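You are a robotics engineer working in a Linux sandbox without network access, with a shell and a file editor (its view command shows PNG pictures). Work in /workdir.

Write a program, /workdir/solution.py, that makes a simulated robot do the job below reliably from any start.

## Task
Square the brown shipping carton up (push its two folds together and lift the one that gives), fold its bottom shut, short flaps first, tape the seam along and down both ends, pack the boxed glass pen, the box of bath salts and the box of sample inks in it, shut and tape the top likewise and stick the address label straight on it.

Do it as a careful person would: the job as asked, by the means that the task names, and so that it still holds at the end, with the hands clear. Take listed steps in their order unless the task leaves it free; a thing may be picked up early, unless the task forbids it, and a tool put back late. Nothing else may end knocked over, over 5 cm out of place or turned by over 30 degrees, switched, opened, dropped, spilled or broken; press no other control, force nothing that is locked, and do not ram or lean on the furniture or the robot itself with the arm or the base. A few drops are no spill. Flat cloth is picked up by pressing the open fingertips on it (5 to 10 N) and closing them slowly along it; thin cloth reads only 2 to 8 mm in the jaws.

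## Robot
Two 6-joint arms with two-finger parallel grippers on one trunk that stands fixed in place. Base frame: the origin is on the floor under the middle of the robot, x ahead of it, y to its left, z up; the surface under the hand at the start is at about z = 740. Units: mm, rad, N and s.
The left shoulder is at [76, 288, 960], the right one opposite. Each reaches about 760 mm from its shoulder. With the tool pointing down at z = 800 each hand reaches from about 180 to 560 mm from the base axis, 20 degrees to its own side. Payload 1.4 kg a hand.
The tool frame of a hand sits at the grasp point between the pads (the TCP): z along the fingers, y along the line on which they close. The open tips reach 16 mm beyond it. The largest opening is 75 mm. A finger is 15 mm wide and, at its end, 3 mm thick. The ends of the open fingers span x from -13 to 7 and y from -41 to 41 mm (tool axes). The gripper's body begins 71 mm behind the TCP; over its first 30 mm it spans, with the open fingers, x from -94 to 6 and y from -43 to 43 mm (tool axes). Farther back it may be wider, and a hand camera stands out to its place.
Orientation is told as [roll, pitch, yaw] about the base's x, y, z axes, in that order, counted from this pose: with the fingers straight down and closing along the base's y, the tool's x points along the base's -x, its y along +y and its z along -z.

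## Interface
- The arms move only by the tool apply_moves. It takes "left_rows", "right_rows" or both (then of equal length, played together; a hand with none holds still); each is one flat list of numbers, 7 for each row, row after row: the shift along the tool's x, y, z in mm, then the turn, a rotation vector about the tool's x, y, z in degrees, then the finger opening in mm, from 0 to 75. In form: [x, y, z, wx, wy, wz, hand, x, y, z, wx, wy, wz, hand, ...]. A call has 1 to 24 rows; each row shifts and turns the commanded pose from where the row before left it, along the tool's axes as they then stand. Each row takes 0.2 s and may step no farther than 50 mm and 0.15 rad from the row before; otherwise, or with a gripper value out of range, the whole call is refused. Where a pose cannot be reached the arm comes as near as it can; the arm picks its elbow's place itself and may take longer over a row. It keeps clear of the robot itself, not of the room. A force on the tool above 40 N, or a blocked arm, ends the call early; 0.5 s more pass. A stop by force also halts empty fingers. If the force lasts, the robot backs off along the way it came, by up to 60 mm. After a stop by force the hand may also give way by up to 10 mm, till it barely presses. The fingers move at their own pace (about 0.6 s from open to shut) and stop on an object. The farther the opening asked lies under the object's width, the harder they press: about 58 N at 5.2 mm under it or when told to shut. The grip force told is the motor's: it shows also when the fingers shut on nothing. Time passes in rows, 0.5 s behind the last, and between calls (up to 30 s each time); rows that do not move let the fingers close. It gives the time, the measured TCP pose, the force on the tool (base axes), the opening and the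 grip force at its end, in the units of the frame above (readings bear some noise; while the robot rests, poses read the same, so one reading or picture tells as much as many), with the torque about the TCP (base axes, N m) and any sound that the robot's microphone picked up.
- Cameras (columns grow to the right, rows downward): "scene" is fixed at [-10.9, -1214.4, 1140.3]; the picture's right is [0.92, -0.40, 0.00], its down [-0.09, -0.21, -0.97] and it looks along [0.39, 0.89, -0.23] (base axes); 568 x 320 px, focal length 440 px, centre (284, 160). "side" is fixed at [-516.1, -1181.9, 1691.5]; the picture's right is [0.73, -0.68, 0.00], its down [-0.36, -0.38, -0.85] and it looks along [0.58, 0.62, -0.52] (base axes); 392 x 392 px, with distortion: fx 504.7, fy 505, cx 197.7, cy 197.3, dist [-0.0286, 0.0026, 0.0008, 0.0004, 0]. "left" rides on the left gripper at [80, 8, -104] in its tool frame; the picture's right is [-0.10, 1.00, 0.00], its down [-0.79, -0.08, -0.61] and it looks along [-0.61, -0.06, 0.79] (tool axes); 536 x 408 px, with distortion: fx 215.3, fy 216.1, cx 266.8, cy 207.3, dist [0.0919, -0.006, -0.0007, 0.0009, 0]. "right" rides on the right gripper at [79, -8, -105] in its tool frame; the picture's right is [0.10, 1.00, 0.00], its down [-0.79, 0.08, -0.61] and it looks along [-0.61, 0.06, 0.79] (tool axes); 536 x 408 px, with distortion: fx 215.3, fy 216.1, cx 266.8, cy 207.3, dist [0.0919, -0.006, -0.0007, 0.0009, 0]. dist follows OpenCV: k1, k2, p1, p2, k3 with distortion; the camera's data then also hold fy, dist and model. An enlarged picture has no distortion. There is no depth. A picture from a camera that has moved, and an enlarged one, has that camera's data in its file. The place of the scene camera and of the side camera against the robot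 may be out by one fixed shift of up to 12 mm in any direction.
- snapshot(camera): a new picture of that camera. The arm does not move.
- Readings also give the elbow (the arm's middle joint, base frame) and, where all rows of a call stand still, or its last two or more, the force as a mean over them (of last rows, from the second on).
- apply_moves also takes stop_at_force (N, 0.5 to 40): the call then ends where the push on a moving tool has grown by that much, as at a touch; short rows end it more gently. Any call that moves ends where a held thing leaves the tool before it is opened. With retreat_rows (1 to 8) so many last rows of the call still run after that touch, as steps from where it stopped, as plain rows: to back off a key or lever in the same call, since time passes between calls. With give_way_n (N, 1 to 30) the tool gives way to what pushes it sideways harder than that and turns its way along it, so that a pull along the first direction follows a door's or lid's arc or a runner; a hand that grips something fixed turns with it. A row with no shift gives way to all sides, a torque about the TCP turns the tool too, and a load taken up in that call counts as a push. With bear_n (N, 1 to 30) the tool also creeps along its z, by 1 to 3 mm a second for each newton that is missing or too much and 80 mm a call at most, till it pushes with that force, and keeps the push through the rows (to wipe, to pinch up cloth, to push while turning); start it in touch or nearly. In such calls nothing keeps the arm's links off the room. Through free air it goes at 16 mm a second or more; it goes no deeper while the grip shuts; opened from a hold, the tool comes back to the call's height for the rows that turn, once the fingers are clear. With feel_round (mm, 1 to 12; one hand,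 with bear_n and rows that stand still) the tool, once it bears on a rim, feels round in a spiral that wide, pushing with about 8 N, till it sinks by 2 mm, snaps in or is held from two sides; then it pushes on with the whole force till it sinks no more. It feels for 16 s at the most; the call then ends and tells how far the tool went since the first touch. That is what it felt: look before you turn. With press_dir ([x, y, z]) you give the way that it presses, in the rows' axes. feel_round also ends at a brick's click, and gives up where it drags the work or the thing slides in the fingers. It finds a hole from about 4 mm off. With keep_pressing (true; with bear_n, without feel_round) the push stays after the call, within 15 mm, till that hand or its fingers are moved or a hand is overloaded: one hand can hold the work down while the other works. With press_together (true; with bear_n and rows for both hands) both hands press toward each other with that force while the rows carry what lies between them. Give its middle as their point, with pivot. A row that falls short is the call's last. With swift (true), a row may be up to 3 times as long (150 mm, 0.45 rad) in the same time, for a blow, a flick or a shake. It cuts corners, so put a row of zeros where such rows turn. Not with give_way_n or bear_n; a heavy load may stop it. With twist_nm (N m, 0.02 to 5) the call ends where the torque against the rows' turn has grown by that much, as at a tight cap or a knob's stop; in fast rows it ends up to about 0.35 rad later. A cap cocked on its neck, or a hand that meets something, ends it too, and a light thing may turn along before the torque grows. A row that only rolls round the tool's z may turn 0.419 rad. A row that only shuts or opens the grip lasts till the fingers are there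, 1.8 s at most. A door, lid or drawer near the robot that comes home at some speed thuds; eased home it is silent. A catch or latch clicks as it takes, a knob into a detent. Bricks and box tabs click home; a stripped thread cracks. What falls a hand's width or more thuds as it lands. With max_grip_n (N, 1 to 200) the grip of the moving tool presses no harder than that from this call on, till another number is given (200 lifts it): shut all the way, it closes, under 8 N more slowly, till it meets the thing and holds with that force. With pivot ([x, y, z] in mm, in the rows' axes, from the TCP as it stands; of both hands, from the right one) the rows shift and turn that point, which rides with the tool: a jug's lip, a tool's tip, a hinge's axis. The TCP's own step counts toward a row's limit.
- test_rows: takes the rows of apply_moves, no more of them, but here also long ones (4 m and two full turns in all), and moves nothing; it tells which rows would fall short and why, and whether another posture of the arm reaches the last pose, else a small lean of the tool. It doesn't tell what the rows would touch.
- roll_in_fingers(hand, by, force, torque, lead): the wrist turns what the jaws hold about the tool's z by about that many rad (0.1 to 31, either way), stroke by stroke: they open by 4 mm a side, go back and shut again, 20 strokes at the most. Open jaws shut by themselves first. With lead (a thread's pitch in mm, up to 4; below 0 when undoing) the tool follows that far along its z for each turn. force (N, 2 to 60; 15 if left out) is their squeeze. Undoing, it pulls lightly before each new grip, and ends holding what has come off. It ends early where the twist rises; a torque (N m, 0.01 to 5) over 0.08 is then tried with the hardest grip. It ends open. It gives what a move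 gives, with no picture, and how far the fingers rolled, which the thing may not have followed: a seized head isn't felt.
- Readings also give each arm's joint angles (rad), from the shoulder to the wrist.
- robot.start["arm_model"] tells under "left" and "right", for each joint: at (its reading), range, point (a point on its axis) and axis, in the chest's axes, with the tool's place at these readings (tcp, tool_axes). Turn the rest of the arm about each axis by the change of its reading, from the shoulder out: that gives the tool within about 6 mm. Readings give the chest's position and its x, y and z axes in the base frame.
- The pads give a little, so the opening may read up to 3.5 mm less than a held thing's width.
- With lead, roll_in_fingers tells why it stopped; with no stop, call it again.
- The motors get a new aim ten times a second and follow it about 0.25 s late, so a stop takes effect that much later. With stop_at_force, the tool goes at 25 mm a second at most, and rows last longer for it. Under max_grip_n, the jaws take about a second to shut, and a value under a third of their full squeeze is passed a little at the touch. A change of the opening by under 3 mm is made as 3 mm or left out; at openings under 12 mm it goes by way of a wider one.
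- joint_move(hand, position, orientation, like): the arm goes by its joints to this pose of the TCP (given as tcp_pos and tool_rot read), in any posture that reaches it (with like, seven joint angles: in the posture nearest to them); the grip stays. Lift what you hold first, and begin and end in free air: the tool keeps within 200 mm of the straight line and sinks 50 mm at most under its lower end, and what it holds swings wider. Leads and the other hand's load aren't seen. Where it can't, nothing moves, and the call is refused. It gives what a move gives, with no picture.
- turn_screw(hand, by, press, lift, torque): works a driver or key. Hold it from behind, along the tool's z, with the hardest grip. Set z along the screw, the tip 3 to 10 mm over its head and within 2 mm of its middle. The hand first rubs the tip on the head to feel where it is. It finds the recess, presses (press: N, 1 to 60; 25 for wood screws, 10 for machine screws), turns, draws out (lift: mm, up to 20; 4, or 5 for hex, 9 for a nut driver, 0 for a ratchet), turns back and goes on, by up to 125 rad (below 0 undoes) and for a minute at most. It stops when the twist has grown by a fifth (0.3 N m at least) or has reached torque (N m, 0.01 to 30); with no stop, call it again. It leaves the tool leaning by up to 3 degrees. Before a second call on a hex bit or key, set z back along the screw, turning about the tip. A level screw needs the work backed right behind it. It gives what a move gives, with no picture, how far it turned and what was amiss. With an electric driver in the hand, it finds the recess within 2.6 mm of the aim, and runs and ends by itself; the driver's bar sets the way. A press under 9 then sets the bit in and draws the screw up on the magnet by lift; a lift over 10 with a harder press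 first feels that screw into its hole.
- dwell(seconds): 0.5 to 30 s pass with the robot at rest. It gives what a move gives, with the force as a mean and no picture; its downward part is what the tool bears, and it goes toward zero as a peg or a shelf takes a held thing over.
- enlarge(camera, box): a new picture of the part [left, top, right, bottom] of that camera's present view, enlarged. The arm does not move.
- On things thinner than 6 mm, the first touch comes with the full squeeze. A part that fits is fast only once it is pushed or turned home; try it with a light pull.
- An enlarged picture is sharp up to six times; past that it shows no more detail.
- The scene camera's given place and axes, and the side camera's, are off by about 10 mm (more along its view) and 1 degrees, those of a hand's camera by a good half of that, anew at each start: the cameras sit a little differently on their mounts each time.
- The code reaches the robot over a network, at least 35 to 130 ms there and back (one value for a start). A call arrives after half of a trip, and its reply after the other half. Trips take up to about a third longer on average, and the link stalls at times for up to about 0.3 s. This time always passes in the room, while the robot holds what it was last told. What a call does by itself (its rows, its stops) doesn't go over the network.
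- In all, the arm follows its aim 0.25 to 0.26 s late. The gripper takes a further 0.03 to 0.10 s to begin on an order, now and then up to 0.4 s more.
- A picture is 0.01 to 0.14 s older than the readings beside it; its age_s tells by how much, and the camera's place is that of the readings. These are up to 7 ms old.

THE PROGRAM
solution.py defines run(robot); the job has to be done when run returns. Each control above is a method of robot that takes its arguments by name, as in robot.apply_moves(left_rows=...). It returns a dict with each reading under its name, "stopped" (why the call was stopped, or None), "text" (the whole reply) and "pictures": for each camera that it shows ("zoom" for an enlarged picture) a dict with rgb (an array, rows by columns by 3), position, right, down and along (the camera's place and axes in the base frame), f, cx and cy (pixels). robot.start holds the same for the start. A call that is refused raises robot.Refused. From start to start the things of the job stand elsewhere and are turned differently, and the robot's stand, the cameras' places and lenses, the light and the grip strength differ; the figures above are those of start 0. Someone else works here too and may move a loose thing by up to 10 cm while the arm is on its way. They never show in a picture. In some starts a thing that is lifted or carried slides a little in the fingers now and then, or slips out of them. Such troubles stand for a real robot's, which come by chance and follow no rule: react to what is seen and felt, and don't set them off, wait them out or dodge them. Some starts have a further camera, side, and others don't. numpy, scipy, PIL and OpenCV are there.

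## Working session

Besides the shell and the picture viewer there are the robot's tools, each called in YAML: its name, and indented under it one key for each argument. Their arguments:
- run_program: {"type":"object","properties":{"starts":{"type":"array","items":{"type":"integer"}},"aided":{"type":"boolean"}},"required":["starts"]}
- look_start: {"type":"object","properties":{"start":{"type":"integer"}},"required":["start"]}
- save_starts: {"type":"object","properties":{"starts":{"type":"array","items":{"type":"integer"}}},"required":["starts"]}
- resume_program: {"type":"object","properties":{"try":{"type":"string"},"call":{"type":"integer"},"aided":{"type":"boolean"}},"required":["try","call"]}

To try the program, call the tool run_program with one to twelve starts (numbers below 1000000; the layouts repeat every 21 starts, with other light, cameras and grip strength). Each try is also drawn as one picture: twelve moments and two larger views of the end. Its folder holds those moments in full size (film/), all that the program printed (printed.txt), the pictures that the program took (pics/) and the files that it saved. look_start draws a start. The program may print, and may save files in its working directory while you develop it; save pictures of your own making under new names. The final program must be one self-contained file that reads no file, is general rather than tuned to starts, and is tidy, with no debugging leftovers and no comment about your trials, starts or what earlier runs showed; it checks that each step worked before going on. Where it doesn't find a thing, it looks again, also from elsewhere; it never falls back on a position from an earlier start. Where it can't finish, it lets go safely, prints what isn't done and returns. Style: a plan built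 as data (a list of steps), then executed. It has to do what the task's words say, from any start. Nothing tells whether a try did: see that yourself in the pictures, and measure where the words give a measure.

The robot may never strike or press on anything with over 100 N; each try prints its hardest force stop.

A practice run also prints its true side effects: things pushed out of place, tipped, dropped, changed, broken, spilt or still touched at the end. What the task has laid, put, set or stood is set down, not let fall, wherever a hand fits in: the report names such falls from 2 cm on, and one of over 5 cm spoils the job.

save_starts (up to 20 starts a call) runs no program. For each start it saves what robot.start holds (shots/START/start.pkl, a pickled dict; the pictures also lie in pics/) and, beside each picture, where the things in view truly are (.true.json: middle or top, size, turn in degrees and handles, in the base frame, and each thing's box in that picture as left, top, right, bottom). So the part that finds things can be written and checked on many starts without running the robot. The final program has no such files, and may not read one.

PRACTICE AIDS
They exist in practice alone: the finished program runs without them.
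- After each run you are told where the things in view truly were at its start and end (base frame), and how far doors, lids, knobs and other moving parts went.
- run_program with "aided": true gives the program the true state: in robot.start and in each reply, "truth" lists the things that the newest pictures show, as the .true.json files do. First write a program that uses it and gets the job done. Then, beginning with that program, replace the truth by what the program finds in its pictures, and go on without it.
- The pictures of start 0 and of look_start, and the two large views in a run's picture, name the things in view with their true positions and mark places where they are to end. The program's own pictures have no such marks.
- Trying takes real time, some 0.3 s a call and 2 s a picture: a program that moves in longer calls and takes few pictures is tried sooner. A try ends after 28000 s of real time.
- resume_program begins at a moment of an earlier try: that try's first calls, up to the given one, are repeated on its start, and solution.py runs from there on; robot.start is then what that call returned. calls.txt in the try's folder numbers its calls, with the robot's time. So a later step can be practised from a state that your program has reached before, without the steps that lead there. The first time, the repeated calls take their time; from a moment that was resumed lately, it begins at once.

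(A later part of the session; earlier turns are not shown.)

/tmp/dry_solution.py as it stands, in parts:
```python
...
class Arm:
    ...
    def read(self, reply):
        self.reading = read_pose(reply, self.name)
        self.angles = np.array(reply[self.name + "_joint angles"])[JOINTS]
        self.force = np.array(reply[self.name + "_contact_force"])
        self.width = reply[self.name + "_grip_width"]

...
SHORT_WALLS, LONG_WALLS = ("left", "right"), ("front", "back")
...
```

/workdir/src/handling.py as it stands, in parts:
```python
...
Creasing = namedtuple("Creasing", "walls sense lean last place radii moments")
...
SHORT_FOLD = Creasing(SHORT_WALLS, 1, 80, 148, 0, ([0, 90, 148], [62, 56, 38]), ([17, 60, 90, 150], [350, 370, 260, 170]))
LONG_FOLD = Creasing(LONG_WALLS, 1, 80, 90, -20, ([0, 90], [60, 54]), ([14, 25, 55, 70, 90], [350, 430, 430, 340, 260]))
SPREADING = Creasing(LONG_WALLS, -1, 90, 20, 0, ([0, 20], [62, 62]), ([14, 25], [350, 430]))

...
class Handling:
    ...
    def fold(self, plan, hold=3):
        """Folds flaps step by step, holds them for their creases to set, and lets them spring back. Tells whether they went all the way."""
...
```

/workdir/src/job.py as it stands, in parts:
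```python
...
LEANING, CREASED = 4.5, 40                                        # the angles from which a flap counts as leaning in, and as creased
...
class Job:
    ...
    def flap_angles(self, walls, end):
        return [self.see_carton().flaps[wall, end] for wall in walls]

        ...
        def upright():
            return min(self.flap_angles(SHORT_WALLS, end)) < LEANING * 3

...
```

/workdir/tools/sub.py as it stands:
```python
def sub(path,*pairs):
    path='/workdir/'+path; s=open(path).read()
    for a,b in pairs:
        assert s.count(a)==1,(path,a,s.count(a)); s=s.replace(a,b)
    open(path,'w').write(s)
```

```bash
cd /workdir && cat src/job.py
```

```text
# ----------------------------------------------------------------------------------------------------------------------
# The job
# ----------------------------------------------------------------------------------------------------------------------

TAPING_GRASPS = [gun_grasp(True, lean) for lean in (-12, -6, 0)]
GUN_CHOICES = {(False, 30): 0, (False, 22): 0.5, (False, 14): 2, (False, 6): 5, (True, -12): 0, (True, -24): 0.3, (True, 0): 0.3, (True, 10): 2,
               (False, 35): 3, (False, 30, 10): 3, (False, 35, 12): 6, (False, 35, 20): 10, (False, 38, 26): 16, (False, 35, -12): 6}
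GUN_GRASPS = [gun_grasp(*choice) for choice in GUN_CHOICES], list(GUN_CHOICES.values())
IDEAL_SITES = {SIDE: (410, -200, -5), BOTTOM: (430, -170, 3), TOP: (450, -165, 3)}
SLANTS = (40, 33)                                                 # by how much the carton may be turned for taping
SHIFTS = np.array(sorted(np.mgrid[-120:121:15, -165:76:15, 0:1].reshape(3, -1).T, key=lambda shift: np.hypot(shift[0], 1.3 * shift[1])))
TURNED_SHIFTS = (SHIFTS[:, None] + np.outer([0, -8, 8], Z)).reshape(-1, 3)
UNSEEN = [Box(pose(), [0, -1100, 0], [1200, 500, TABLE + 80]), Box(pose(), [-300, 420, 0], [1200, 600, 2000]),
          Box(pose([550, 0, TABLE], rot(Y, 22)), [0, -650, 0], [300, 20, 310])]           # kept clear of till the room is known


LEANING, CREASED = 4.5, 40                                        # the angles from which a flap counts as leaning in, and as creased
NO_ROOM = "there is no room to work in"


def shut(carton):
    return carton.folded(WALLS, carton.up, 90)


def roomiest(sites, suits, leeways=(9, 4, 0)):
    """The first of these sites that suits even if the carton misses it by as much as may be."""
    misses = np.array([[1, 0.6, -0.25], [1, 0.6, 0.25], [-1, -0.6, 0]])
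    suiting = tee(filter(suits, sites), len(leeways))
    return first((site for leeway, sites in zip(leeways, suiting) for site in sites if all(map(suits, site + leeway * misses))), NO_ROOM)


class Job:
    """For each step, a method that does it and one that tells whether it is done."""

    def __init__(self, robot):
        rig = self.rig = Rig(robot)
        self.calibration, self.sight, self.hands = Calibration(rig), Sight(rig), Handling(rig)
        self.carrying = Carrying(rig, self.sight)
        self.packing, self.taping, self.labelling = Packing(rig, self.carrying), Taping(rig, self.hands), Labelling(rig, self.hands)
        self.goods = {thing.name: thing for thing in (boxed("pen", "purple", [200, 44, 33], 1.0), boxed("bath salts", "yellow", [100, 55, 40], 2.0),
                                                      boxed("inks", "teal", [80, 52, 45], 1.5))}
        self.gun, self.label = Gun(), Label()
        self.sites, self.slants = {}, {}                           # where the carton is squared and each end closed, how it is taped
        self.stands, self.landings = {}, {}                        # where it can be tumbled, where it shall be when an end has come up
        self.moved, self.packed, self.attempt = set(), set(), 0
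        self.label_laid = self.label_pressed = False
        rig.obstacles["unseen"] = UNSEEN

    def see_carton(self):
        """The carton, looked at anew if it has been touched."""
        hands = self.hands
        if hands.guesses:
            hands.place_carton(self.sight.find_carton(hands.guesses, hands.bent))
            hands.guesses = []
        return hands.carton

    # Getting to know the place

    def find_mounts(self):
        for arm in self.rig.arms:
            if not arm.mounted and not arm.find_mount(self.rig.look(arm)):
                arm.find_mount(self.sight.scan(arm.name, (250, 600), (-400, 100)))

    def mounts_found(self):
        return all(arm.mounted for arm in self.rig.arms)

    def calibrate(self):
        rig, calibration = self.rig, self.calibration
        for arm in (rig.right, rig.left):
            calibration.add(rig.look(arm))
        for arm in (rig.right, rig.left):
            rig.park(rig.other(arm))
            for _ in range(14):
                if calibration.count(arm) >= 8:
                    break
                view = calibration.next_view(arm) if calibration.views else None
                if view is None:
                    calibration.add(self.sight.scan(arm.name, (250, 700), (-500, 50)))
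                else:
                    rig.travel(arm, view)
                    calibration.add(rig.look(arm))

    def calibrated(self):
        return all(self.calibration.count(arm) >= 7 for arm in self.rig.arms)

    def survey(self):
        sight = self.sight
        pictures = self.calibration.pictures() + [sight.scan(*area) for area in AREAS[:4]]
        carton = lying_carton(self.calibration.carton, 2)
        sight.table = table = find_table(pictures, carton.corners()[:, 0].min())
        self.rig.obstacles["room"] = room_boxes(table, first([find_board(pictures, table)], "the board with the instructions is not found"))
        for thing in [self.label, self.gun, *self.goods.values()]:
            sight.search(thing, pictures)
        self.hands.place_carton(carton)
        self.calibration.views.clear()
        del self.rig.obstacles["unseen"]

    def surveyed(self):
        return self.hands.carton is not None

    # Making room

    def plan_taping(self, carton, grasps=TAPING_GRASPS):
        for grasp in grasps:
            with self.rig.right.supposing(**load_of(self.gun, grasp), grip=self.gun.width), self.rig.without(self.gun.name):
                strip = self.taping.plan(shut(carton), grasp)
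            if strip:
                return strip
        return None

    def plan_closing(self, carton):
        """How to fold the long flaps, where the seam can be taped as well; or None."""
        return self.plan_taping(carton) and self.hands.plan_folding(carton.folded(SHORT_WALLS, carton.up, 90), LONG_FOLD)

    def suits_lying(self, carton):
        """Whether the carton can be squared and stood up from where it lies."""
        hands = self.hands
        return (self.sight.on_table(carton.frame[:3, 3], 70) and hands.plan_bending(carton, raising(2))
                and hands.plan_bending(carton, overbending(64)) and self.plan_tumble(carton, BOTTOM, 3))

    def suits_closing(self, carton, slant, leeway):
        """Whether the standing carton can be closed at its site, also if it stands a little nearer or farther."""
        hands, slanted = self.hands, [carton.at([carton.site[0] + off, carton.site[1], slant]) for off in (0, -leeway, leeway)]
        return (self.sight.on_table(carton.frame[:3, 3], 90) and hands.has_room([carton, *slanted], 10) and all(map(self.plan_taping, slanted))
                and hands.plan_push(carton, slanted[0]) and hands.plan_folding(carton, SHORT_FOLD) and self.plan_closing(slanted[0]))

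    def suits_tipping(self, carton):
        """Whether the carton, with its bottom shut and uppermost, can be laid on its side from where it stands."""
        return self.sight.on_table(carton.frame[:3, 3], 65) and self.plan_tumble(carton, TOP, 1)

    def suits_turning(self, carton):
        """Whether the carton, with its bottom shut, can be stood upright from where it lies."""
        return self.plan_turn(carton, [carton.at(carton.site, TOP)])

    def handover_spots(self, thing):
        """Places where a box may be set down for the right hand, and how awkward they are for it."""
        spots = np.array([thing.lying(x, y, yaw) for x in range(240, 541, 20) for y in range(-40, 181, 20) for yaw in range(0, 360, 15)])
        spots = spots[self.carrying.room_at(thing, spots) > 10]
        return spots, self.carrying.rate(self.rig.right, thing, spots, packing_grasps(thing)).min(axis=1)

    def suits_packing(self, carton, spots):
        """Whether the right hand can pack the carton at its site, with so many places beside it to take each box from."""
        with self.rig.without(carton=carton.boxes()):
            return self.sight.on_table(carton.frame[:3, 3], 85) and self.hands.has_room([carton], 10) and all(
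                (self.handover_spots(thing)[1] < 10).sum() >= spots and self.packing.plan(carton, thing, packing_grasps(thing)[0])
                for thing in self.goods.values())

    def choose_sites(self):
        """Chooses where the carton shall lie and stand, as if the gun and the goods were out of the way."""
        tube, sites, stands = Carton(np.eye(4)), self.sites, self.stands
        tray = tube.folded(WALLS, BOTTOM, 90)
        with self.rig.without(self.gun.name, *self.goods):
            for up, carton in ((TOP, tray), (BOTTOM, tube)):
                choices = ((site, slant, leeway) for leeway in (12, 0) for site in IDEAL_SITES[up] + SHIFTS for slant in SLANTS)
                sites[up], self.slants[up], _ = first((c for c in choices if self.suits_closing(carton.at(c[0], up), *c[1:])), NO_ROOM)
            choices = (site for spots in (14, 2) for site in sites[TOP] + SHIFTS[:90] if self.suits_packing(tray.at(site, TOP), spots))
            self.landings = {BOTTOM: sites[BOTTOM], TOP: first(choices, NO_ROOM)}
            stands[TOP] = roomiest(self.landings[TOP] + TURNED_SHIFTS, lambda site: self.suits_turning(tray.at(site, SIDE)))
            stands[BOTTOM] = roomiest(sites[BOTTOM] + TURNED_SHIFTS, lambda site: self.suits_tipping(tray.at(site, BOTTOM)))
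            sites[SIDE] = roomiest(IDEAL_SITES[SIDE] + TURNED_SHIFTS[:300], lambda site: self.suits_lying(tube.at(site, SIDE)), (16, 9, 4, 0))

    def sites_chosen(self):
        return SIDE in self.sites

    def crowding(self, thing, frames, spare=0):
        """For frames of a thing, by how many mm it reaches into the space that the hands need round the carton, with some to spare."""
        frames, balls, (xs, ys, _) = np.reshape(frames, (-1, 4, 4)), thing.balls(), np.transpose([*self.sites.values(), *self.stands.values(), *self.landings.values()])
        space = Box(pose(), [-500, ys.min() - 330, 0], [xs.max() + 180, ys.max() + 300, 2000])
        centres = balls[:, :3] @ frames[:, :3, :3].transpose(0, 2, 1) + frames[:, None, :3, 3]
        return np.maximum((balls[:, 3] + spare - space.distance(centres)).max(axis=1), 0)

    def crowding_goods(self):
        return [thing for thing in self.goods.values() if thing.name not in self.moved and self.crowding(thing, thing.frame) > 0]

    def move_goods(self, thing, spots, costs, dragging):
        """The left hand takes a box to the best of these spots. Tells whether it can."""
        choices = np.array([(flipped, lean, roll) for flipped in (0, 1) for lean in range(-40, 41, 10) for roll in (0, -8, 8, -15, 15)])
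        grasps, awkward = [box_grasp(thing, *choice) for choice in choices], np.abs(choices) ** [1, 1, 3] @ [0, 0.05, 0.007]
        if dragging and (self.carrying.rate(self.rig.left, thing, thing.frame, grasps) + awkward).min() > 12:
            self.carrying.drag(self.rig.left, thing, grasps, awkward)
        return self.carrying.move(self.rig.left, thing, grasps, awkward, spots, costs)

    def clear_goods(self):
        while self.crowding_goods():
            for dragging, thing in product((False, True), sorted(self.crowding_goods(), key=lambda thing: -thing.frame[1, 3])):
                spots = np.array([thing.lying(x, y, yaw) for x in range(240, 661, 30) for y in range(100, 431, 25) for yaw in range(0, 360, 30)])
                if self.move_goods(thing, spots, self.crowding(thing, spots) / 3 - spots[:, 1, 3] / 60 + thing.span(spots, X) / 60, dragging):
                    self.moved.add(thing.name)
                    break
            else:
                raise Trouble("the goods cannot be moved out of the way")

    def goods_clear(self):
        return not self.crowding_goods()

    def lay_gun_ready(self):
        """Lays the gun out of the way and so that the right hand can take it in the grasp for taping."""
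        gun, right = self.gun, self.rig.right
        spots = np.array([gun.lying(x, y, yaw) for x in range(300, 661, 30) for y in range(-800, -439, 30) for yaw in range(0, 360, 12)])
        costs = self.carrying.rate(right, gun, spots, TAPING_GRASPS).max(axis=1) + self.crowding(gun, spots) / 3 + self.crowding(gun, spots, 80) / 20
        if not self.carrying.move(right, gun, *GUN_GRASPS, spots, costs):
            raise Trouble("the tape gun cannot be laid ready")
        self.moved.add(gun.name)

    def gun_ready(self):
        gun = self.gun
        within_reach = np.isfinite(self.carrying.rate(self.rig.right, gun, gun.frame, TAPING_GRASPS)).all()
        return within_reach and (gun.name in self.moved or not self.crowding(gun, gun.frame))

    def return_gun(self):
        spots = [nudged(self.gun.home, [x, y, yaw]) for x in (0, -12, 12) for y in (0, -12, 12) for yaw in (0, -8, 8)]
        costs = np.array([sum(gap(spot, self.gun.home)) for spot in spots])
        if not self.carrying.move(self.rig.right, self.gun, *GUN_GRASPS, spots, costs):
            raise Trouble("the tape gun cannot be put back")

    def gun_returned(self):
        return self.gun.home is None or np.less(gap(self.gun.frame, self.gun.home), (28, 15)).all()

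    # Squaring the carton, and turning it

    def slide(self):
        self.hands.expect(self.hands.carton)
        carton = self.see_carton()
        goal = lying_carton(bed_of(carton.copy(corner=90).at(self.sites[SIDE])), carton.corner)
        self.hands.slide(first([self.hands.plan_slide(carton, goal)], "the hands cannot slide the carton"))

    def slid(self):
        carton = self.see_carton()
        near = np.less(gap(bed_of(carton), bed_of(carton.copy(corner=90).at(self.sites[SIDE]))), np.multiply([20, 6], 1 + self.attempt / 2)).all()
        return near and (self.attempt > 2 or self.suits_lying(lying_carton(bed_of(carton), 90)))

    def bend(self, phases):
        carton = self.see_carton()
        self.hands.bend(first([self.hands.plan_bending(carton, phases(carton.corner))], "the hands cannot reach the carton's folds"))

    def open_up(self):
        if self.see_carton().corner < 8 and not self.slid():
            self.slide()
        self.bend(raising)

    def opened_up(self):
        return self.see_carton().corner > 50

    def square(self):
        self.bend(overbending if self.opened_up() else raising)

    def squared(self):
        return self.see_carton().corner > 85

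    def slanted(self, end):
        return np.r_[self.sites[end][:2], self.slants[end]]

    def bring_nearer(self, site):
        """Pushes the standing carton toward a site or, where no push helps, carries it there."""
        def remoteness(carton):
            return np.linalg.norm((carton.site - site) * [1, 1, 2])

        hands, carton = self.hands, self.hands.carton
        goals = [carton.at(site + shift) for shift in SHIFTS[:13]]
        pushes = filter(None, (hands.plan_push(carton, goal) for goal in goals))
        push = next((push for push in pushes if remoteness(push.stages[-1]) < 0.85 * remoteness(carton)), None)
        if push:
            hands.push(push)
        else:
            hands.tumble(first((hands.plan_tumble(carton, goal) for goal in goals), "the hands cannot move the carton"))

    def arrange(self, planner, site):
        """Brings the standing carton to a site, or near it to where the planner has a plan for it, and gives that plan."""
        def suits(site):
            there = carton.at(site)
            with self.rig.without(carton=there.boxes()):
                return self.sight.on_table(there.frame[:3, 3], 80) and self.hands.has_room([there]) and planner(there)

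        for attempt in range(7):
            carton = self.see_carton()
            near = (np.abs(carton.site - site) < np.multiply([20, 20, 7], 1 + attempt / 3 + self.attempt / 2)).all()
            plan = near and planner(carton)
            if plan:
                return plan
            if near or not suits(site):
                site = roomiest(site + TURNED_SHIFTS, suits, (8, 0))
            self.bring_nearer(site)
        raise Trouble("the carton does not come to where the hands can work on it")

    def plan_turn(self, carton, goals):
        """How to tumble the carton so that it lands as the first of these goals that it can, or None."""
        return next(filter(None, (self.hands.plan_tumble(carton, goal) for goal in goals if self.sight.on_table(goal.frame[:3, 3], 85))), None)

    def plan_tumble(self, carton, toward, choices=13):
        """How to give the carton the next quarter turn toward having an end uppermost, or None."""
        stand, landing = self.stands[toward], self.landings[toward]
        if carton.up == SIDE:
            sites = [*np.linspace(landing, stand, int(np.linalg.norm(landing - stand) / 20), False), *stand + SHIFTS[:choices]]
            goals = (carton.at(site, toward) for site in sites)
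        else:
            goals = (goal for site in stand + SHIFTS[:choices] for goal in [carton.at(site, SIDE)] if toward == BOTTOM or self.suits_turning(goal))
        return self.plan_turn(carton, goals)

    def turn_over(self, up):
        """Tumbles the carton by quarter turns till this end of it is uppermost."""
        for _ in range(2):
            carton, planner = self.see_carton(), partial(self.plan_tumble, toward=up)
            if carton.up == SIDE and not self.squared():
                self.square()
            elif carton.up == SIDE:
                shapes = carton, carton.copy(corner=90)
                on_the_spot = (self.plan_turn(shape, (shape.at(site, up) for site in carton.site + TURNED_SHIFTS[:90])) for shape in shapes)
                self.hands.tumble(first(chain(map(planner, shapes), on_the_spot), "the hands cannot turn the carton over"))
            elif carton.up != up:
                self.hands.tumble(self.arrange(planner, self.stands[carton.up]))

    def turned_over(self, up):
        return self.see_carton().up == up

    # Closing an end

    def flap_angles(self, walls, end):
        return [self.see_carton().flaps[wall, end] for wall in walls]

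    def fold_short_flaps(self, end):
        """Long flaps that lean in catch the short ones while these stand upright, and are then bent out first."""
        def fold(creasing):
            return self.hands.fold(self.arrange(partial(self.hands.plan_folding, creasing=creasing), self.sites[end]))

        def upright():
            return min(self.flap_angles(SHORT_WALLS, end)) < LEANING * 3

        if (upright() and max(self.flap_angles(LONG_WALLS, end)) > LEANING) or (not fold(SHORT_FOLD) and upright()):
            fold(SPREADING)

    def short_flaps_folded(self, end):
        return min(self.flap_angles(SHORT_WALLS, end)) > 82

    def fold_long_flaps(self, end):
        folded = self.hands.fold(self.arrange(self.plan_closing, self.slanted(end)))
        if not folded and max(self.flap_angles(LONG_WALLS, end)) < CREASED / 2:
            self.fold_short_flaps(end)

    def long_flaps_folded(self, end):
        return min(self.flap_angles(LONG_WALLS, end)) > CREASED

    def tape(self, end):
        rig, gun = self.rig, self.gun
        if not self.long_flaps_folded(end):
            self.fold_long_flaps(end)
        if not self.gun_ready():
            self.lay_gun_ready()
        self.carrying.take(rig.right, gun, self.arrange(self.plan_taping, self.slanted(end)).grasp)
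        for _ in range(2):
            self.carrying.regard(rig.right)
            strip = first([self.plan_taping(self.hands.carton, [gun.grasp])], "the gun cannot be drawn over the carton")
            rig.travel(rig.right, strip.start)
        self.taping.tape(strip, shut(self.hands.carton))
        self.carrying.set_down(rig.right, gun.frame)

    def taped(self, end):
        if min(self.flap_angles(LONG_WALLS, end)) > 80:
            if self.sight.taped(self.hands.carton, lenient=self.attempt > 1):
                return True
            self.hands.expect(self.hands.carton.folded(LONG_WALLS, end, SET * 90))
        return False

    # Packing and labelling

    def pack(self, name):
        thing, right, carrying = self.goods[name], self.rig.right, self.carrying
        grasps = packing_grasps(thing)
        self.arrange(partial(self.packing.plan, thing=thing, grasp=grasps[0]), self.landings[TOP])
        if carrying.rate(right, thing, thing.frame, grasps).min() > 10:
            if not self.move_goods(thing, *self.handover_spots(thing), True):
                raise Trouble(f"the left hand cannot pass the {name} to the right one")
        carrying.take(right, thing, grasps[carrying.rate(right, thing, thing.frame, grasps).argmin()])
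        self.packing.lower(self.hands.carton, thing)
        self.hands.expect(self.hands.carton)
        if self.sight.inside(right, thing, self.hands.carton):
            self.packed.add(name)
        else:
            self.sight.search(thing)

    def is_packed(self, name):
        return name in self.packed

    def stick_label(self):
        rig, label, labelling = self.rig, self.label, self.labelling
        if self.label_laid and self.label_on_carton() is None:
            self.sight.search(label)
            self.label_laid = self.label_pressed = False
        if not self.label_laid:
            self.arrange(partial(labelling.plan, label=label.frame), self.slanted(TOP))
            rig.park(rig.right)
            self.sight.inspect(rig.left, label)
            plan = first([labelling.plan(self.hands.carton, label.frame)], "the label cannot be reached")
            labelling.take(plan.take)
            self.label_laid = True
            labelling.lay(plan.lay, plan.pin)
        self.hands.expect(self.hands.carton)
        labelling.dab(*first([labelling.plan_dabbing(self.hands.carton)], "the label cannot be pressed on"))
        self.label_pressed = True

    def label_on_carton(self):
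        """By how many degrees the label on the carton is askew, or None where it isn't seen there."""
        spot = seam_of(self.see_carton()) @ LABEL_SPOT
        for arm, elevations in product(self.rig.arms[::-1], ((60, 88), (40, 65))):
            frame = found_near(self.label, [self.rig.watch(arm, self.label.marks(spot)[0].corners(), (180, 260), elevations)], spot, 30)
            self.note("label seen", frame is not None and gap(frame, spot))
            if frame is not None:
                return gap(frame, spot)[1]
        return None

    def labelled(self):
        askew = self.label_on_carton() if self.label_pressed else None
        return askew is not None and askew < 10

    def let_go(self):
        self.carrying.recover()

    def hands_empty(self):
        return not self.carrying.loads

    def clear_hands(self):
        for arm in self.rig.arms:
            self.rig.park(arm)

    def hands_clear(self):
        return all(np.abs(arm.q - PARKED[arm.name]).max() < 0.3 for arm in self.rig.arms)


Step = namedtuple("Step", "name do done arguments", defaults=[()])
TRIES = 5


def closing(name, end):
    return [Step(f"fold the short flaps of the {name}", Job.fold_short_flaps, Job.short_flaps_folded, [end]),
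            Step(f"fold the long flaps of the {name}", Job.fold_long_flaps, Job.long_flaps_folded, [end]),
            Step(f"tape the {name}", Job.tape, Job.taped, [end])]


TIDYING = [Step("set down what the hands hold", Job.let_go, Job.hands_empty),
           Step("put the tape gun back", Job.return_gun, Job.gun_returned),
           Step("take the hands clear", Job.clear_hands, Job.hands_clear)]
PLAN = [Step("find how the cameras sit on the hands", Job.find_mounts, Job.mounts_found),
        Step("find the carton and calibrate the arms on it", Job.calibrate, Job.calibrated),
        Step("find the table and the things on it", Job.survey, Job.surveyed),
        Step("choose where to work", Job.choose_sites, Job.sites_chosen),
        Step("move the goods out of the way", Job.clear_goods, Job.goods_clear),
        Step("lay the tape gun ready", Job.lay_gun_ready, Job.gun_ready),
        Step("slide the flat carton to its site", Job.slide, Job.slid),
        Step("push the carton's folds together", Job.open_up, Job.opened_up),
        Step("square the carton", Job.square, Job.squared),
        Step("stand the carton bottom up", Job.turn_over, Job.turned_over, [BOTTOM]),
        *closing("bottom", BOTTOM),
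        Step("stand the carton upright", Job.turn_over, Job.turned_over, [TOP]),
        *(Step(f"pack the {name}", Job.pack, Job.is_packed, [name]) for name in SEATS),
        *closing("top", TOP),
        Step("stick the label on", Job.stick_label, Job.labelled)]


def work(job, step):
    """Does a step until its check is passed. Tells whether it was."""
    troubled, job.rig.wariness = False, 0.0
    for attempt in range(TRIES + 1):
        try:
            if troubled:
                job.carrying.recover()
            job.attempt, job.rig.squeeze, troubled = attempt, 1.5 * attempt * troubled, False
            if step.done(job, *step.arguments):
                return True
            if attempt < TRIES:
                step.do(job, *step.arguments)
        except Exception as trouble:
            print(f"{step.name}: {trouble}")
            troubled = True
    return False


def run(robot):
    job, undone = Job(robot), list(PLAN)
    while undone and work(job, undone[0]):
        undone.pop(0)
    undone += [step for step in TIDYING if not work(job, step)]
    print("Not done: " + "; ".join(step.name for step in undone) if undone else "Done.")
```

```bash
cd /workdir && cat /tmp/t.py; cat dev/aid.py; cat tools/lib.py
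```

```text
exec(open('/workdir/tools/lib.py').read())
import time
real=fingertip_layers
CFG={}
def plan_touches(self, tracks, stages, leans, away=((20, 0), (20, 0)), **limits):
        rows = [0, *range(len(stages)), *[-1] * (len(away) - 1)]
        offs, heights = np.array([away[0], *[(0, 0)] * len(stages), *away[1:]]).T
        wishes, touched = {}, [[TABLE_TOP, *stages[row].boxes()] for row in rows]
        for arm, track in tracks.items():
            points, normals = np.array(track)[rows].swapaxes(0, 1)
            points = points + offs[:, None] * normals + np.outer(heights, Z)
            lean = np.broadcast_to(leans[arm], len(stages))[rows, None]
            T=limits['turns']; lim={**limits,'turns':T[-arm.side*T[:,1,2]>CFG['side']],'weight':CFG['w']}
            wishes[arm] = dict(**fingertip_layers(points, normals, lean, **lim), grip=0, ignore=("carton", "table"), room=4, touched=touched)
        return self.rig.plan_both(wishes)
Handling.plan_touches=plan_touches
jobs=[job_of(f'{run}/ck_*_{st}.pkl') for run in ('101_start107','101_start99','101_start105','101_start122','097_start80','101_start112','101_start124') for st in ('s17','s10')]
for side,w,lean,place in [(-1,4,95,0),(-1,0,95,0),(-1,1,95,0),(0.4,4,95,0),(0.6,4,95,0),(0.6,4,85,0),(0.7,4,95,0),(-1,4,95,30),(-1,4,95,-30),(-1,1,95,30),(-1,1,95,-30),(-1,1,95,60),(-1,1,95,-60)]:
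    CFG.update(side=side,w=w); out=[]
    for job in jobs:
        c=job.hands.guesses[0] if job.hands.guesses else job.hands.carton
        c=c.folded([c.long_wall(-1)],c.up,6); job.hands.place_carton(c)
        p=job.hands.plan_folding(c,SPREADING._replace(lean=lean,place=place))
        out.append(int(sum(w.cost for w in p.press.ways.values())) if p else None)
    print(side,w,lean,place,out)
# ---- development: logging, checkpoints, truth as a safety net ----
RESUME=None; STOP_AFTER=None; AID=True; JOB=None; PEEK=False
TK={'pen':'pen','bath salts':'bath_salts','inks':'sample_inks','tape gun':'red_tape_gun','label':'address_label'}
def carton_of(t):
    if 'c' in t: return flat(*t['c']['centre'][:2],t['c']['yaw'])
    w=t.get('c_back_wall') or t['c_right_wall']; yaw=heading(-np.array(w['axis']))-90
    T=flat(*w['pivot'][:2],yaw); return T@pose([-265 if 'c_back_wall' in t else -115,0,0])
def aided(): return bool(TAP.truth) and not globals().get('DRY') and hasattr(JOB,'G')
def tframe(th,like=None):
    t=TAP.truth.get(TK[th.name])
    if t is None: return None
    f=JOB.G@pose(t['centre'],rot(Z,t['yaw']+90*(th.name=='label')))
    if like is not None and th.name!='tape gun' and f[:3,0]@like[:3,0]<0: f=nudged(f,[0,0,180])
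    return f
def brief(c): return f"{c.site.round(1).tolist()} up{c.frame[2,2]:.2f} c{c.corner:.1f} "+' '.join(str([int(round(c.flaps[w,e])) for w in WALLS]).replace(' ','') for e in (-1,1))
def _note(self,tag,*more):
    if globals().get('DRY'): return
    rig=JOB.rig; t=TAP.truth.get('address_label')
    log('  .',tag,*[np.round(np.array(m,float),1).tolist() for m in more],*[f"{a.name[0]}{apply(a.tool,TIP)-apply(a.target,TIP)}" for a in rig.arms],'|',brief(truth_carton(G=JOB.G)) if aided() else '',
        *([t['centre'],t['yaw'],t['tilt'],t['foot_top_z']] if t and isinstance(self,Labelling) else []))
    if PEEK and tag in ('arrived','label taken','laid','pinned','dabbed','lowered'):
        for a in rig.arms: rig.look(a)
for _c in (Handling,Taping,Packing,Labelling,Job): _c.note=_note
def record(kind,**d):
    os.makedirs('cases',exist_ok=True); dump(dict(kind=kind,G=getattr(JOB,'G',None),truth=TAP.truth,others={k:v for k,v in JOB.rig.obstacles.items()},table=JOB.sight.table,**d),f'cases/{TAP.n:04d}_{kind}.pkl')
def wrap_method(cls,name):
    def deco(f):
        real=getattr(cls,name); setattr(cls,name,lambda self,*a,**k: f(real,self,*a,**k))
    return deco
@wrap_method(Sight,'find_carton')
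def _(real,self,guesses,flaps=()):
    n=len(LOOKS); t0=time.process_time()
    try: c=real(self,guesses,flaps)
    except Trouble: c=None
    t=truth_carton(G=JOB.G) if aided() else None
    record('carton',looks=LOOKS[n:],guesses=guesses,flaps=flaps,found=c,true=t)
    log('  seen',c and brief(c),f'cpu{time.process_time()-t0:.0f}')
    if t is not None:
        ok=c is not None and c.up==t.up and np.abs(c.site-t.site).max()<8 and abs(c.corner-t.corner)<4 and max(abs(c.flaps[k]-t.flaps[k]) for k in t.flaps)<8
        log('  true',brief(t),'' if ok else 'BAD')
        if c is None and AID and t.misfit<3: log('  AID'); c=t.at(t.site) if abs(t.frame[2,2]-t.up)<.02 else t
    if c is None: raise Trouble('the carton is not found')
    return c
def _against_truth(self,thing,what):
    f=tframe(thing,thing.frame) if aided() else None
    if f is None: return log('  '+what,thing.name,thing.frame[:2,3],round(heading(thing.frame[:,0])))
    d=inv(f)@thing.frame; bad=np.linalg.norm(d[:2,3])>9 or abs(heading(d[:,0]))>6
    log('  '+what,thing.name,thing.frame[:2,3],round(heading(thing.frame[:,0])),'err',d[:3,3],round(heading(d[:,0]),1),'tilt',TAP.truth[TK[thing.name]]['tilt'],'BAD'*int(bad))
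@wrap_method(Sight,'search')
def _(real,self,thing,pictures=()):
    n=len(LOOKS); before=thing.frame
    try: real(self,thing,pictures)
    except Trouble:
        log('  search FAILED',thing.name)
        if not (aided() and AID): raise
        f=tframe(thing); self.place(thing,thing.lying(*f[:2,3],heading(f[:,0])))
    record('search',looks=[p.n for p in pictures]+LOOKS[n:],name=thing.name,before=before,found=thing.frame); _against_truth(self,thing,'search')
@wrap_method(Sight,'relook')
def _(real,self,arm,thing):
    n=len(LOOKS); before=thing.frame; r=real(self,arm,thing)
    record('relook',looks=LOOKS[n:n+1],name=thing.name,before=before,found=thing.frame); _against_truth(self,thing,f'relook {int(r)}'); return r
@wrap_method(Sight,'grasp_of')
def _(real,self,arm,thing):
    n=len(LOOKS); g=real(self,arm,thing); old=thing.grasp if thing.seen_grasp is None else thing.seen_grasp; record('grasp',looks=LOOKS[n:],name=thing.name,before=old,found=g)
    t=TAP.truth.get(TK[thing.name]) if aided() else None; d=None if g is None else inv(g)@old
    log('  grasp0' if thing.seen_grasp is None else '  grasp',thing.name,*(['unseen'] if g is None else [d[:3,3],np.degrees(logm(d[:3,:3]))]),'w',arm.width,*(['true-old',apply(JOB.G,t['centre'])-(arm.tool@inv(thing.grasp))[:3,3],t['tilt']] if t else []))
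    return g
@wrap_method(Sight,'taped')
def _(real,self,carton,lenient):
    n=len(LOOKS); r=real(self,carton,lenient); record('taped',looks=LOOKS[n:],carton=carton,found=r); log('  taped',r); return r
@wrap_method(Sight,'inside')
def _(real,self,arm,thing,carton):
    n=len(LOOKS); r=real(self,arm,thing,carton); record('inside',looks=LOOKS[n:],carton=carton,name=thing.name,before=thing.frame,found=r)
    f=tframe(thing) if aided() else None
    if f is None: log('  inside',thing.name,r); return r
    d=inv(floor_of(truth_carton(G=JOB.G)))@f; log('  inside',thing.name,r,d[:3,3],round(wrap(heading(d[:,0]),180)),TAP.truth[TK[thing.name]]['tilt'])
    return r
@wrap_method(Job,'survey')
def _(real,self):
    self.G=self.calibration.carton@inv(carton_of(TAP.truth)) if TAP.truth else np.eye(4)
    log('  calib',self.calibration.place,*[a.errors[:11] for a in self.rig.arms]); real(self)
    log('  table',self.sight.table[:2,3],round(heading(self.sight.table[:,0]),1),'board',self.rig.obstacles['room'][0].frame[:2,3])
@wrap_method(Job,'choose_sites')
def _(real,self):
    real(self); log('  sites',{k:v.tolist() for k,v in self.sites.items()},self.slants,{k:v.tolist() for k,v in self.stands.items()},self.landings[TOP])
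@wrap_method(Job,'labelled')
def _(real,self):
    r=real(self)
    if self.label_laid: log('  labelled',r,TAP.truth.get('address_label'))
    return r
_print0=print
def print(*a,**k):
    e=sys.exc_info()[1]
    if 'file' not in k and 'TAP' in globals(): log('PRINT',*a,*(['@','>'.join(f.name for f in traceback.extract_tb(e.__traceback__)[1:])] if e else []))
    if 'file' not in k and e is not None and not isinstance(e,Trouble) and sys._getframe(1).f_code.co_name=='work': raise e
    _print0(*a,**k)
_work0=work
BEGUN=[None]; PATIENCE=520
@wrap_method(Rig,'call')
def _(real,self,*a,**k):
    r=real(self,*a,**k); BEGUN[0]=BEGUN[0] or TAP.time
    if TAP.time-BEGUN[0]>PATIENCE: log('IMPATIENT'); raise StopIteration
    return r
def work(job,step):
    k=(PLAN+TIDYING).index(step); log('STEP',k,step.name); BEGUN[:]=[TAP.time or None]; t0=time.process_time(); ok=_work0(job,step)
    log('  end',ok,f'cpu{time.process_time()-t0:.0f}'); job.next=k+1
    if k>=2: job.calibration.views=[]
    if ok and k>=2 and not globals().get('DRY'): checkpoint(job,f's{k+1}')
    if (not ok and STOP_ON_FAIL) or k==STOP_AFTER: raise StopIteration
    return ok
STOP_ON_FAIL=True
_run0=run; _Job0=Job.__init__
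def run(robot):
    global JOB
    job=begin(robot,RESUME)
    for steps in (PLAN,TIDYING): steps[:]=[s._replace(do=getattr(Job,s.do.__name__),done=getattr(Job,s.done.__name__)) for s in steps]
    def init(self,robot):
        global JOB
        JOB=self
        if job: self.label_pressed=False; self.slants={}; self.stands={}; self.landings={}; self.attempt=0; vars(self).update(vars(job)); vars(self.carrying).setdefault('lost',[]); [vars(a).setdefault('thickness',20.) for a in self.rig.arms]
        else: _Job0(self,robot)
    Job.__init__=init
    if job:
        _w=globals()['work']; globals()['work']=lambda j,s: (PLAN+TIDYING).index(s)<job.next or _w(j,s)
    try: _run0(TAP)
    except StopIteration: print('stopped after step',JOB.next-1)
    except Exception: print(traceback.format_exc()[-900:])
import pickle,sys,glob,json,os
for _f in open('/workdir/src/ORDER').read().split(): exec(compile(open('/workdir/src/'+_f).read(),_f,'exec'))
exec(open('/workdir/dev/harness.py').read())
class FakeRobot:
    class Refused(Exception): pass
    def __init__(s,n): s.start=pickle.load(open(f'/workdir/shots/{n}/start.pkl','rb'))
def truth_of(n):
    return {SHORT(t['name']):t for f in glob.glob(f'/workdir/shots/{n}/pics/*.true.json') for t in json.load(open(f))['things']}
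def carton_of(t):
    if 'c' in t: return flat(*t['c']['centre'][:2],t['c']['yaw'])
    w=t.get('c_back_wall') or t['c_right_wall']; yaw=heading(-np.array(w['axis']))-90
    T=flat(*w['pivot'][:2],yaw); return T@pose([-265 if 'c_back_wall' in t else -115,0,0])
_J=Job; exec(open('/workdir/exp/common.py').read()); Job=_J
def job_of(pat):
    job=load(sorted(glob.glob('/workdir/runs/'+pat))[-1])['job']; job.note=None; job.rig.squeeze=job.rig.wariness=0.0
    for a in job.rig.arms: a.calibrate(a.errors); vars(a).setdefault('thickness',0.)
    return job
def joints_of(run):
    out={}
    with open(f'/workdir/runs/{run}/joints.pkl','rb') as h:
        while True:
            try: r=pickle.load(h)
            except EOFError: return out
            out.setdefault(r[1],{})[r[0]]=dict(zip('tag goal q way lead push weight rows angles sent'.split(),r[2:]))
def state_at(J,name,n): return J[name][max(k for k in J[name] if k<=n)]
```

```bash
cd /workdir && python3 - <<'E'
exec(open('/workdir/tools/sub.py').read())
sub('src/handling.py',("SPREADING = Creasing(LONG_WALLS, -1, 90, 20, 0,","SPREADING = Creasing(LONG_WALLS, -1, 95, 20, -30,"))
sub('src/job.py',("        if (upright() and max(self.flap_angles(LONG_WALLS, end)) > LEANING) or (not fold(SHORT_FOLD) and upright()):\n",
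"        caught = self.attempt < 2 and upright() and max(self.flap_angles(LONG_WALLS, end)) > LEANING\n        if caught or (not fold(SHORT_FOLD) and upright()):\n"))
E
cat > exp/r.py <<'E'
RESUME='101_start107/ck_0744*'; STOP_AFTER=19
E
./build.sh dev/aid.py exp/r.py; ls runs/101_start107 | head -40; cat build.sh
```

```text
calls.txt
cases
ck_0051_s3.pkl
ck_0051_s4.pkl
ck_0097_s5.pkl
ck_0120_s6.pkl
ck_0137_s7.pkl
ck_0154_s8.pkl
ck_0173_s9.pkl
ck_0188_s10.pkl
ck_0232_s11.pkl
ck_0375_s12.pkl
ck_0458_s13.pkl
ck_0510_s14.pkl
ck_0588_s15.pkl
ck_0667_s16.pkl
ck_0744_s17.pkl
film
film.png
joints.pkl
log.txt
looks
pics
printed.txt
solution.py
trace.txt
#!/bin/bash
# build.sh [extra files...]: sources + harness + extras -> solution.py ; no extras = final program
cd /workdir
python3 - "$@" <<'P'
import sys,re
parts=[open('src/'+f).read().strip('\n') for f in open('src/ORDER').read().split()]
if len(sys.argv)>1: parts+=[open(f).read().strip('\n') for f in ['dev/harness.py']+sys.argv[1:]]
s='\n\n\n'.join(parts)+'\n'
if len(sys.argv)==1: s=re.sub(r'\n *self\.note\(.*','',s)
compile(s,'solution.py','exec'); open(__import__('os').environ.get('OUT','solution.py'),'w').write(s)
P
```

resume_program:
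  try: "101_start107"
  call: 744
  aided: true

```text
start 107: the program ran to its end; ended at 1606 s after 241 calls; force stops 0; side effects: none; picture: runs/102_start107/film.png
truly, at the start (base frame, mm): brown shipping carton middle [435.0, -143.0, 742.0], turned -103.0 degrees; boxed glass pen middle [244.0, 52.0, 756.0], turned -89.0 degrees; brown shipping carton inside top [387.0, -132.0, 818.0], turned -103.0 degrees; box of bath salts middle [368.0, 183.0, 760.0], turned 29.0 degrees; box of sample inks middle [393.0, 74.0, 762.0], turned -153.0 degrees; address label middle [499.0, 68.0, 815.0], turned -99.0 degrees; brown shipping carton back bottom flap middle [311.0, -269.0, 751.0], turned to 0.0 degrees (shut 90.0, open 0.0); brown shipping carton front bottom flap middle [344.0, -123.0, 742.0], turned to 0.0 degrees (shut 90.0, open 0.0); brown shipping carton back wall middle [403.0, -289.0, 751.0], turned to 178.0 degrees (shut 90.0, open 0.0); brown shipping carton left bottom flap middle [356.0, -85.0, 748.0], turned to 0.0 degrees (shut 90.0, open 0.0); brown shipping carton right bottom flap middle [306.0, -309.0, 744.0], turned to -0.0 degrees (shut 90.0, open 0.0); brown shipping carton left wall middle [444.0, -104.0, 748.0], turned to 2.0 degrees (shut 90.0, open 0.0); brown shipping carton right wall middle [394.0, -329.0, 744.0], turned to 2.0 degrees (shut 90.0, open 0.0); brown shipping carton back top flap middle [494.0, -310.0, 751.0], turned to 0.0 degrees (shut 90.0, open 0.0); brown shipping carton front top flap middle [527.0, -163.0, 742.0], turned to 0.0 degrees (shut 90.0, open 0.0); brown shipping carton left top flap middle [532.0, -123.0, 748.0], turned to 0.0 degrees (shut 90.0, open 0.0)
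truly, at the end (base frame, mm): brown shipping carton middle [488.0, -142.0, 797.0], turned -55.0 degrees; boxed glass pen middle [464.0, -155.0, 764.0], turned -56.0 degrees; brown shipping carton inside top [425.0, -186.0, 748.0], turned -55.0 degrees; box of bath salts middle [412.0, -196.0, 767.0], turned 125.0 degrees; box of sample inks middle [410.0, -201.0, 810.0], turned -145.0 degrees; address label middle [499.0, 68.0, 815.0], turned -99.0 degrees; brown shipping carton right top flap middle [470.0, -250.0, 849.0], turned to 90.0 degrees (shut 90.0, open 0.0); brown shipping carton back top flap middle [393.0, -208.0, 853.0], turned to 90.3 degrees (shut 90.0, open 0.0); brown shipping carton front top flap middle [457.0, -164.0, 853.0], turned to 90.3 degrees (shut 90.0, open 0.0); brown shipping carton right wall middle [492.0, -282.0, 797.0], turned to 90.0 degrees (shut 90.0, open 0.0); brown shipping carton back wall middle [362.0, -230.0, 797.0], turned to 90.0 degrees (shut 90.0, open 0.0); brown shipping carton left top flap middle [379.0, -122.0, 849.0], turned to 90.0 degrees (shut 90.0, open 0.0); brown shipping carton right bottom flap middle [470.0, -250.0, 745.0], turned to 89.7 degrees (shut 90.0, open 0.0); brown shipping carton back bottom flap middle [393.0, -208.0, 742.0], turned to 90.0 degrees (shut 90.0, open 0.0); brown shipping carton front bottom flap middle [457.0, -164.0, 742.0], turned to 90.0 degrees (shut 90.0, open 0.0); brown shipping carton left wall middle [357.0, -91.0, 797.0], turned to 90.0 degrees (shut 90.0, open 0.0)
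truly, parts that move: brown shipping carton back bottom flap turns from 90 (shut) to 0 (open) degrees: 0 at the start, 0 to 90.3 on the way, 90 at the end; brown shipping carton front bottom flap turns from 90 (shut) to 0 (open) degrees: 0 at the start, 0 to 90.5 on the way, 90 at the end; brown shipping carton back wall turns from 90 (shut) to 0 (open) degrees: 178 at the start, 45 to 178 on the way, 90 at the end; brown shipping carton left bottom flap turns from 90 (shut) to 0 (open) degrees: 0 at the start, 0 to 142.4 on the way, 89.7 at the end; brown shipping carton right bottom flap turns from 90 (shut) to 0 (open) degrees: -0 at the start, -0 to 154.7 on the way, 89.7 at the end; brown shipping carton left wall turns from 90 (shut) to 0 (open) degrees: 2 at the start, 2 to 135 on the way, 90 at the end; brown shipping carton right wall turns from 90 (shut) to 0 (open) degrees: 2 at the start, 2 to 135 on the way, 90 at the end; brown shipping carton back top flap turns from 90 (shut) to 0 (open) degrees: 0 at the start, -23.6 to 90.3 on the way, 90.3 at the end
stopped after step 19
```

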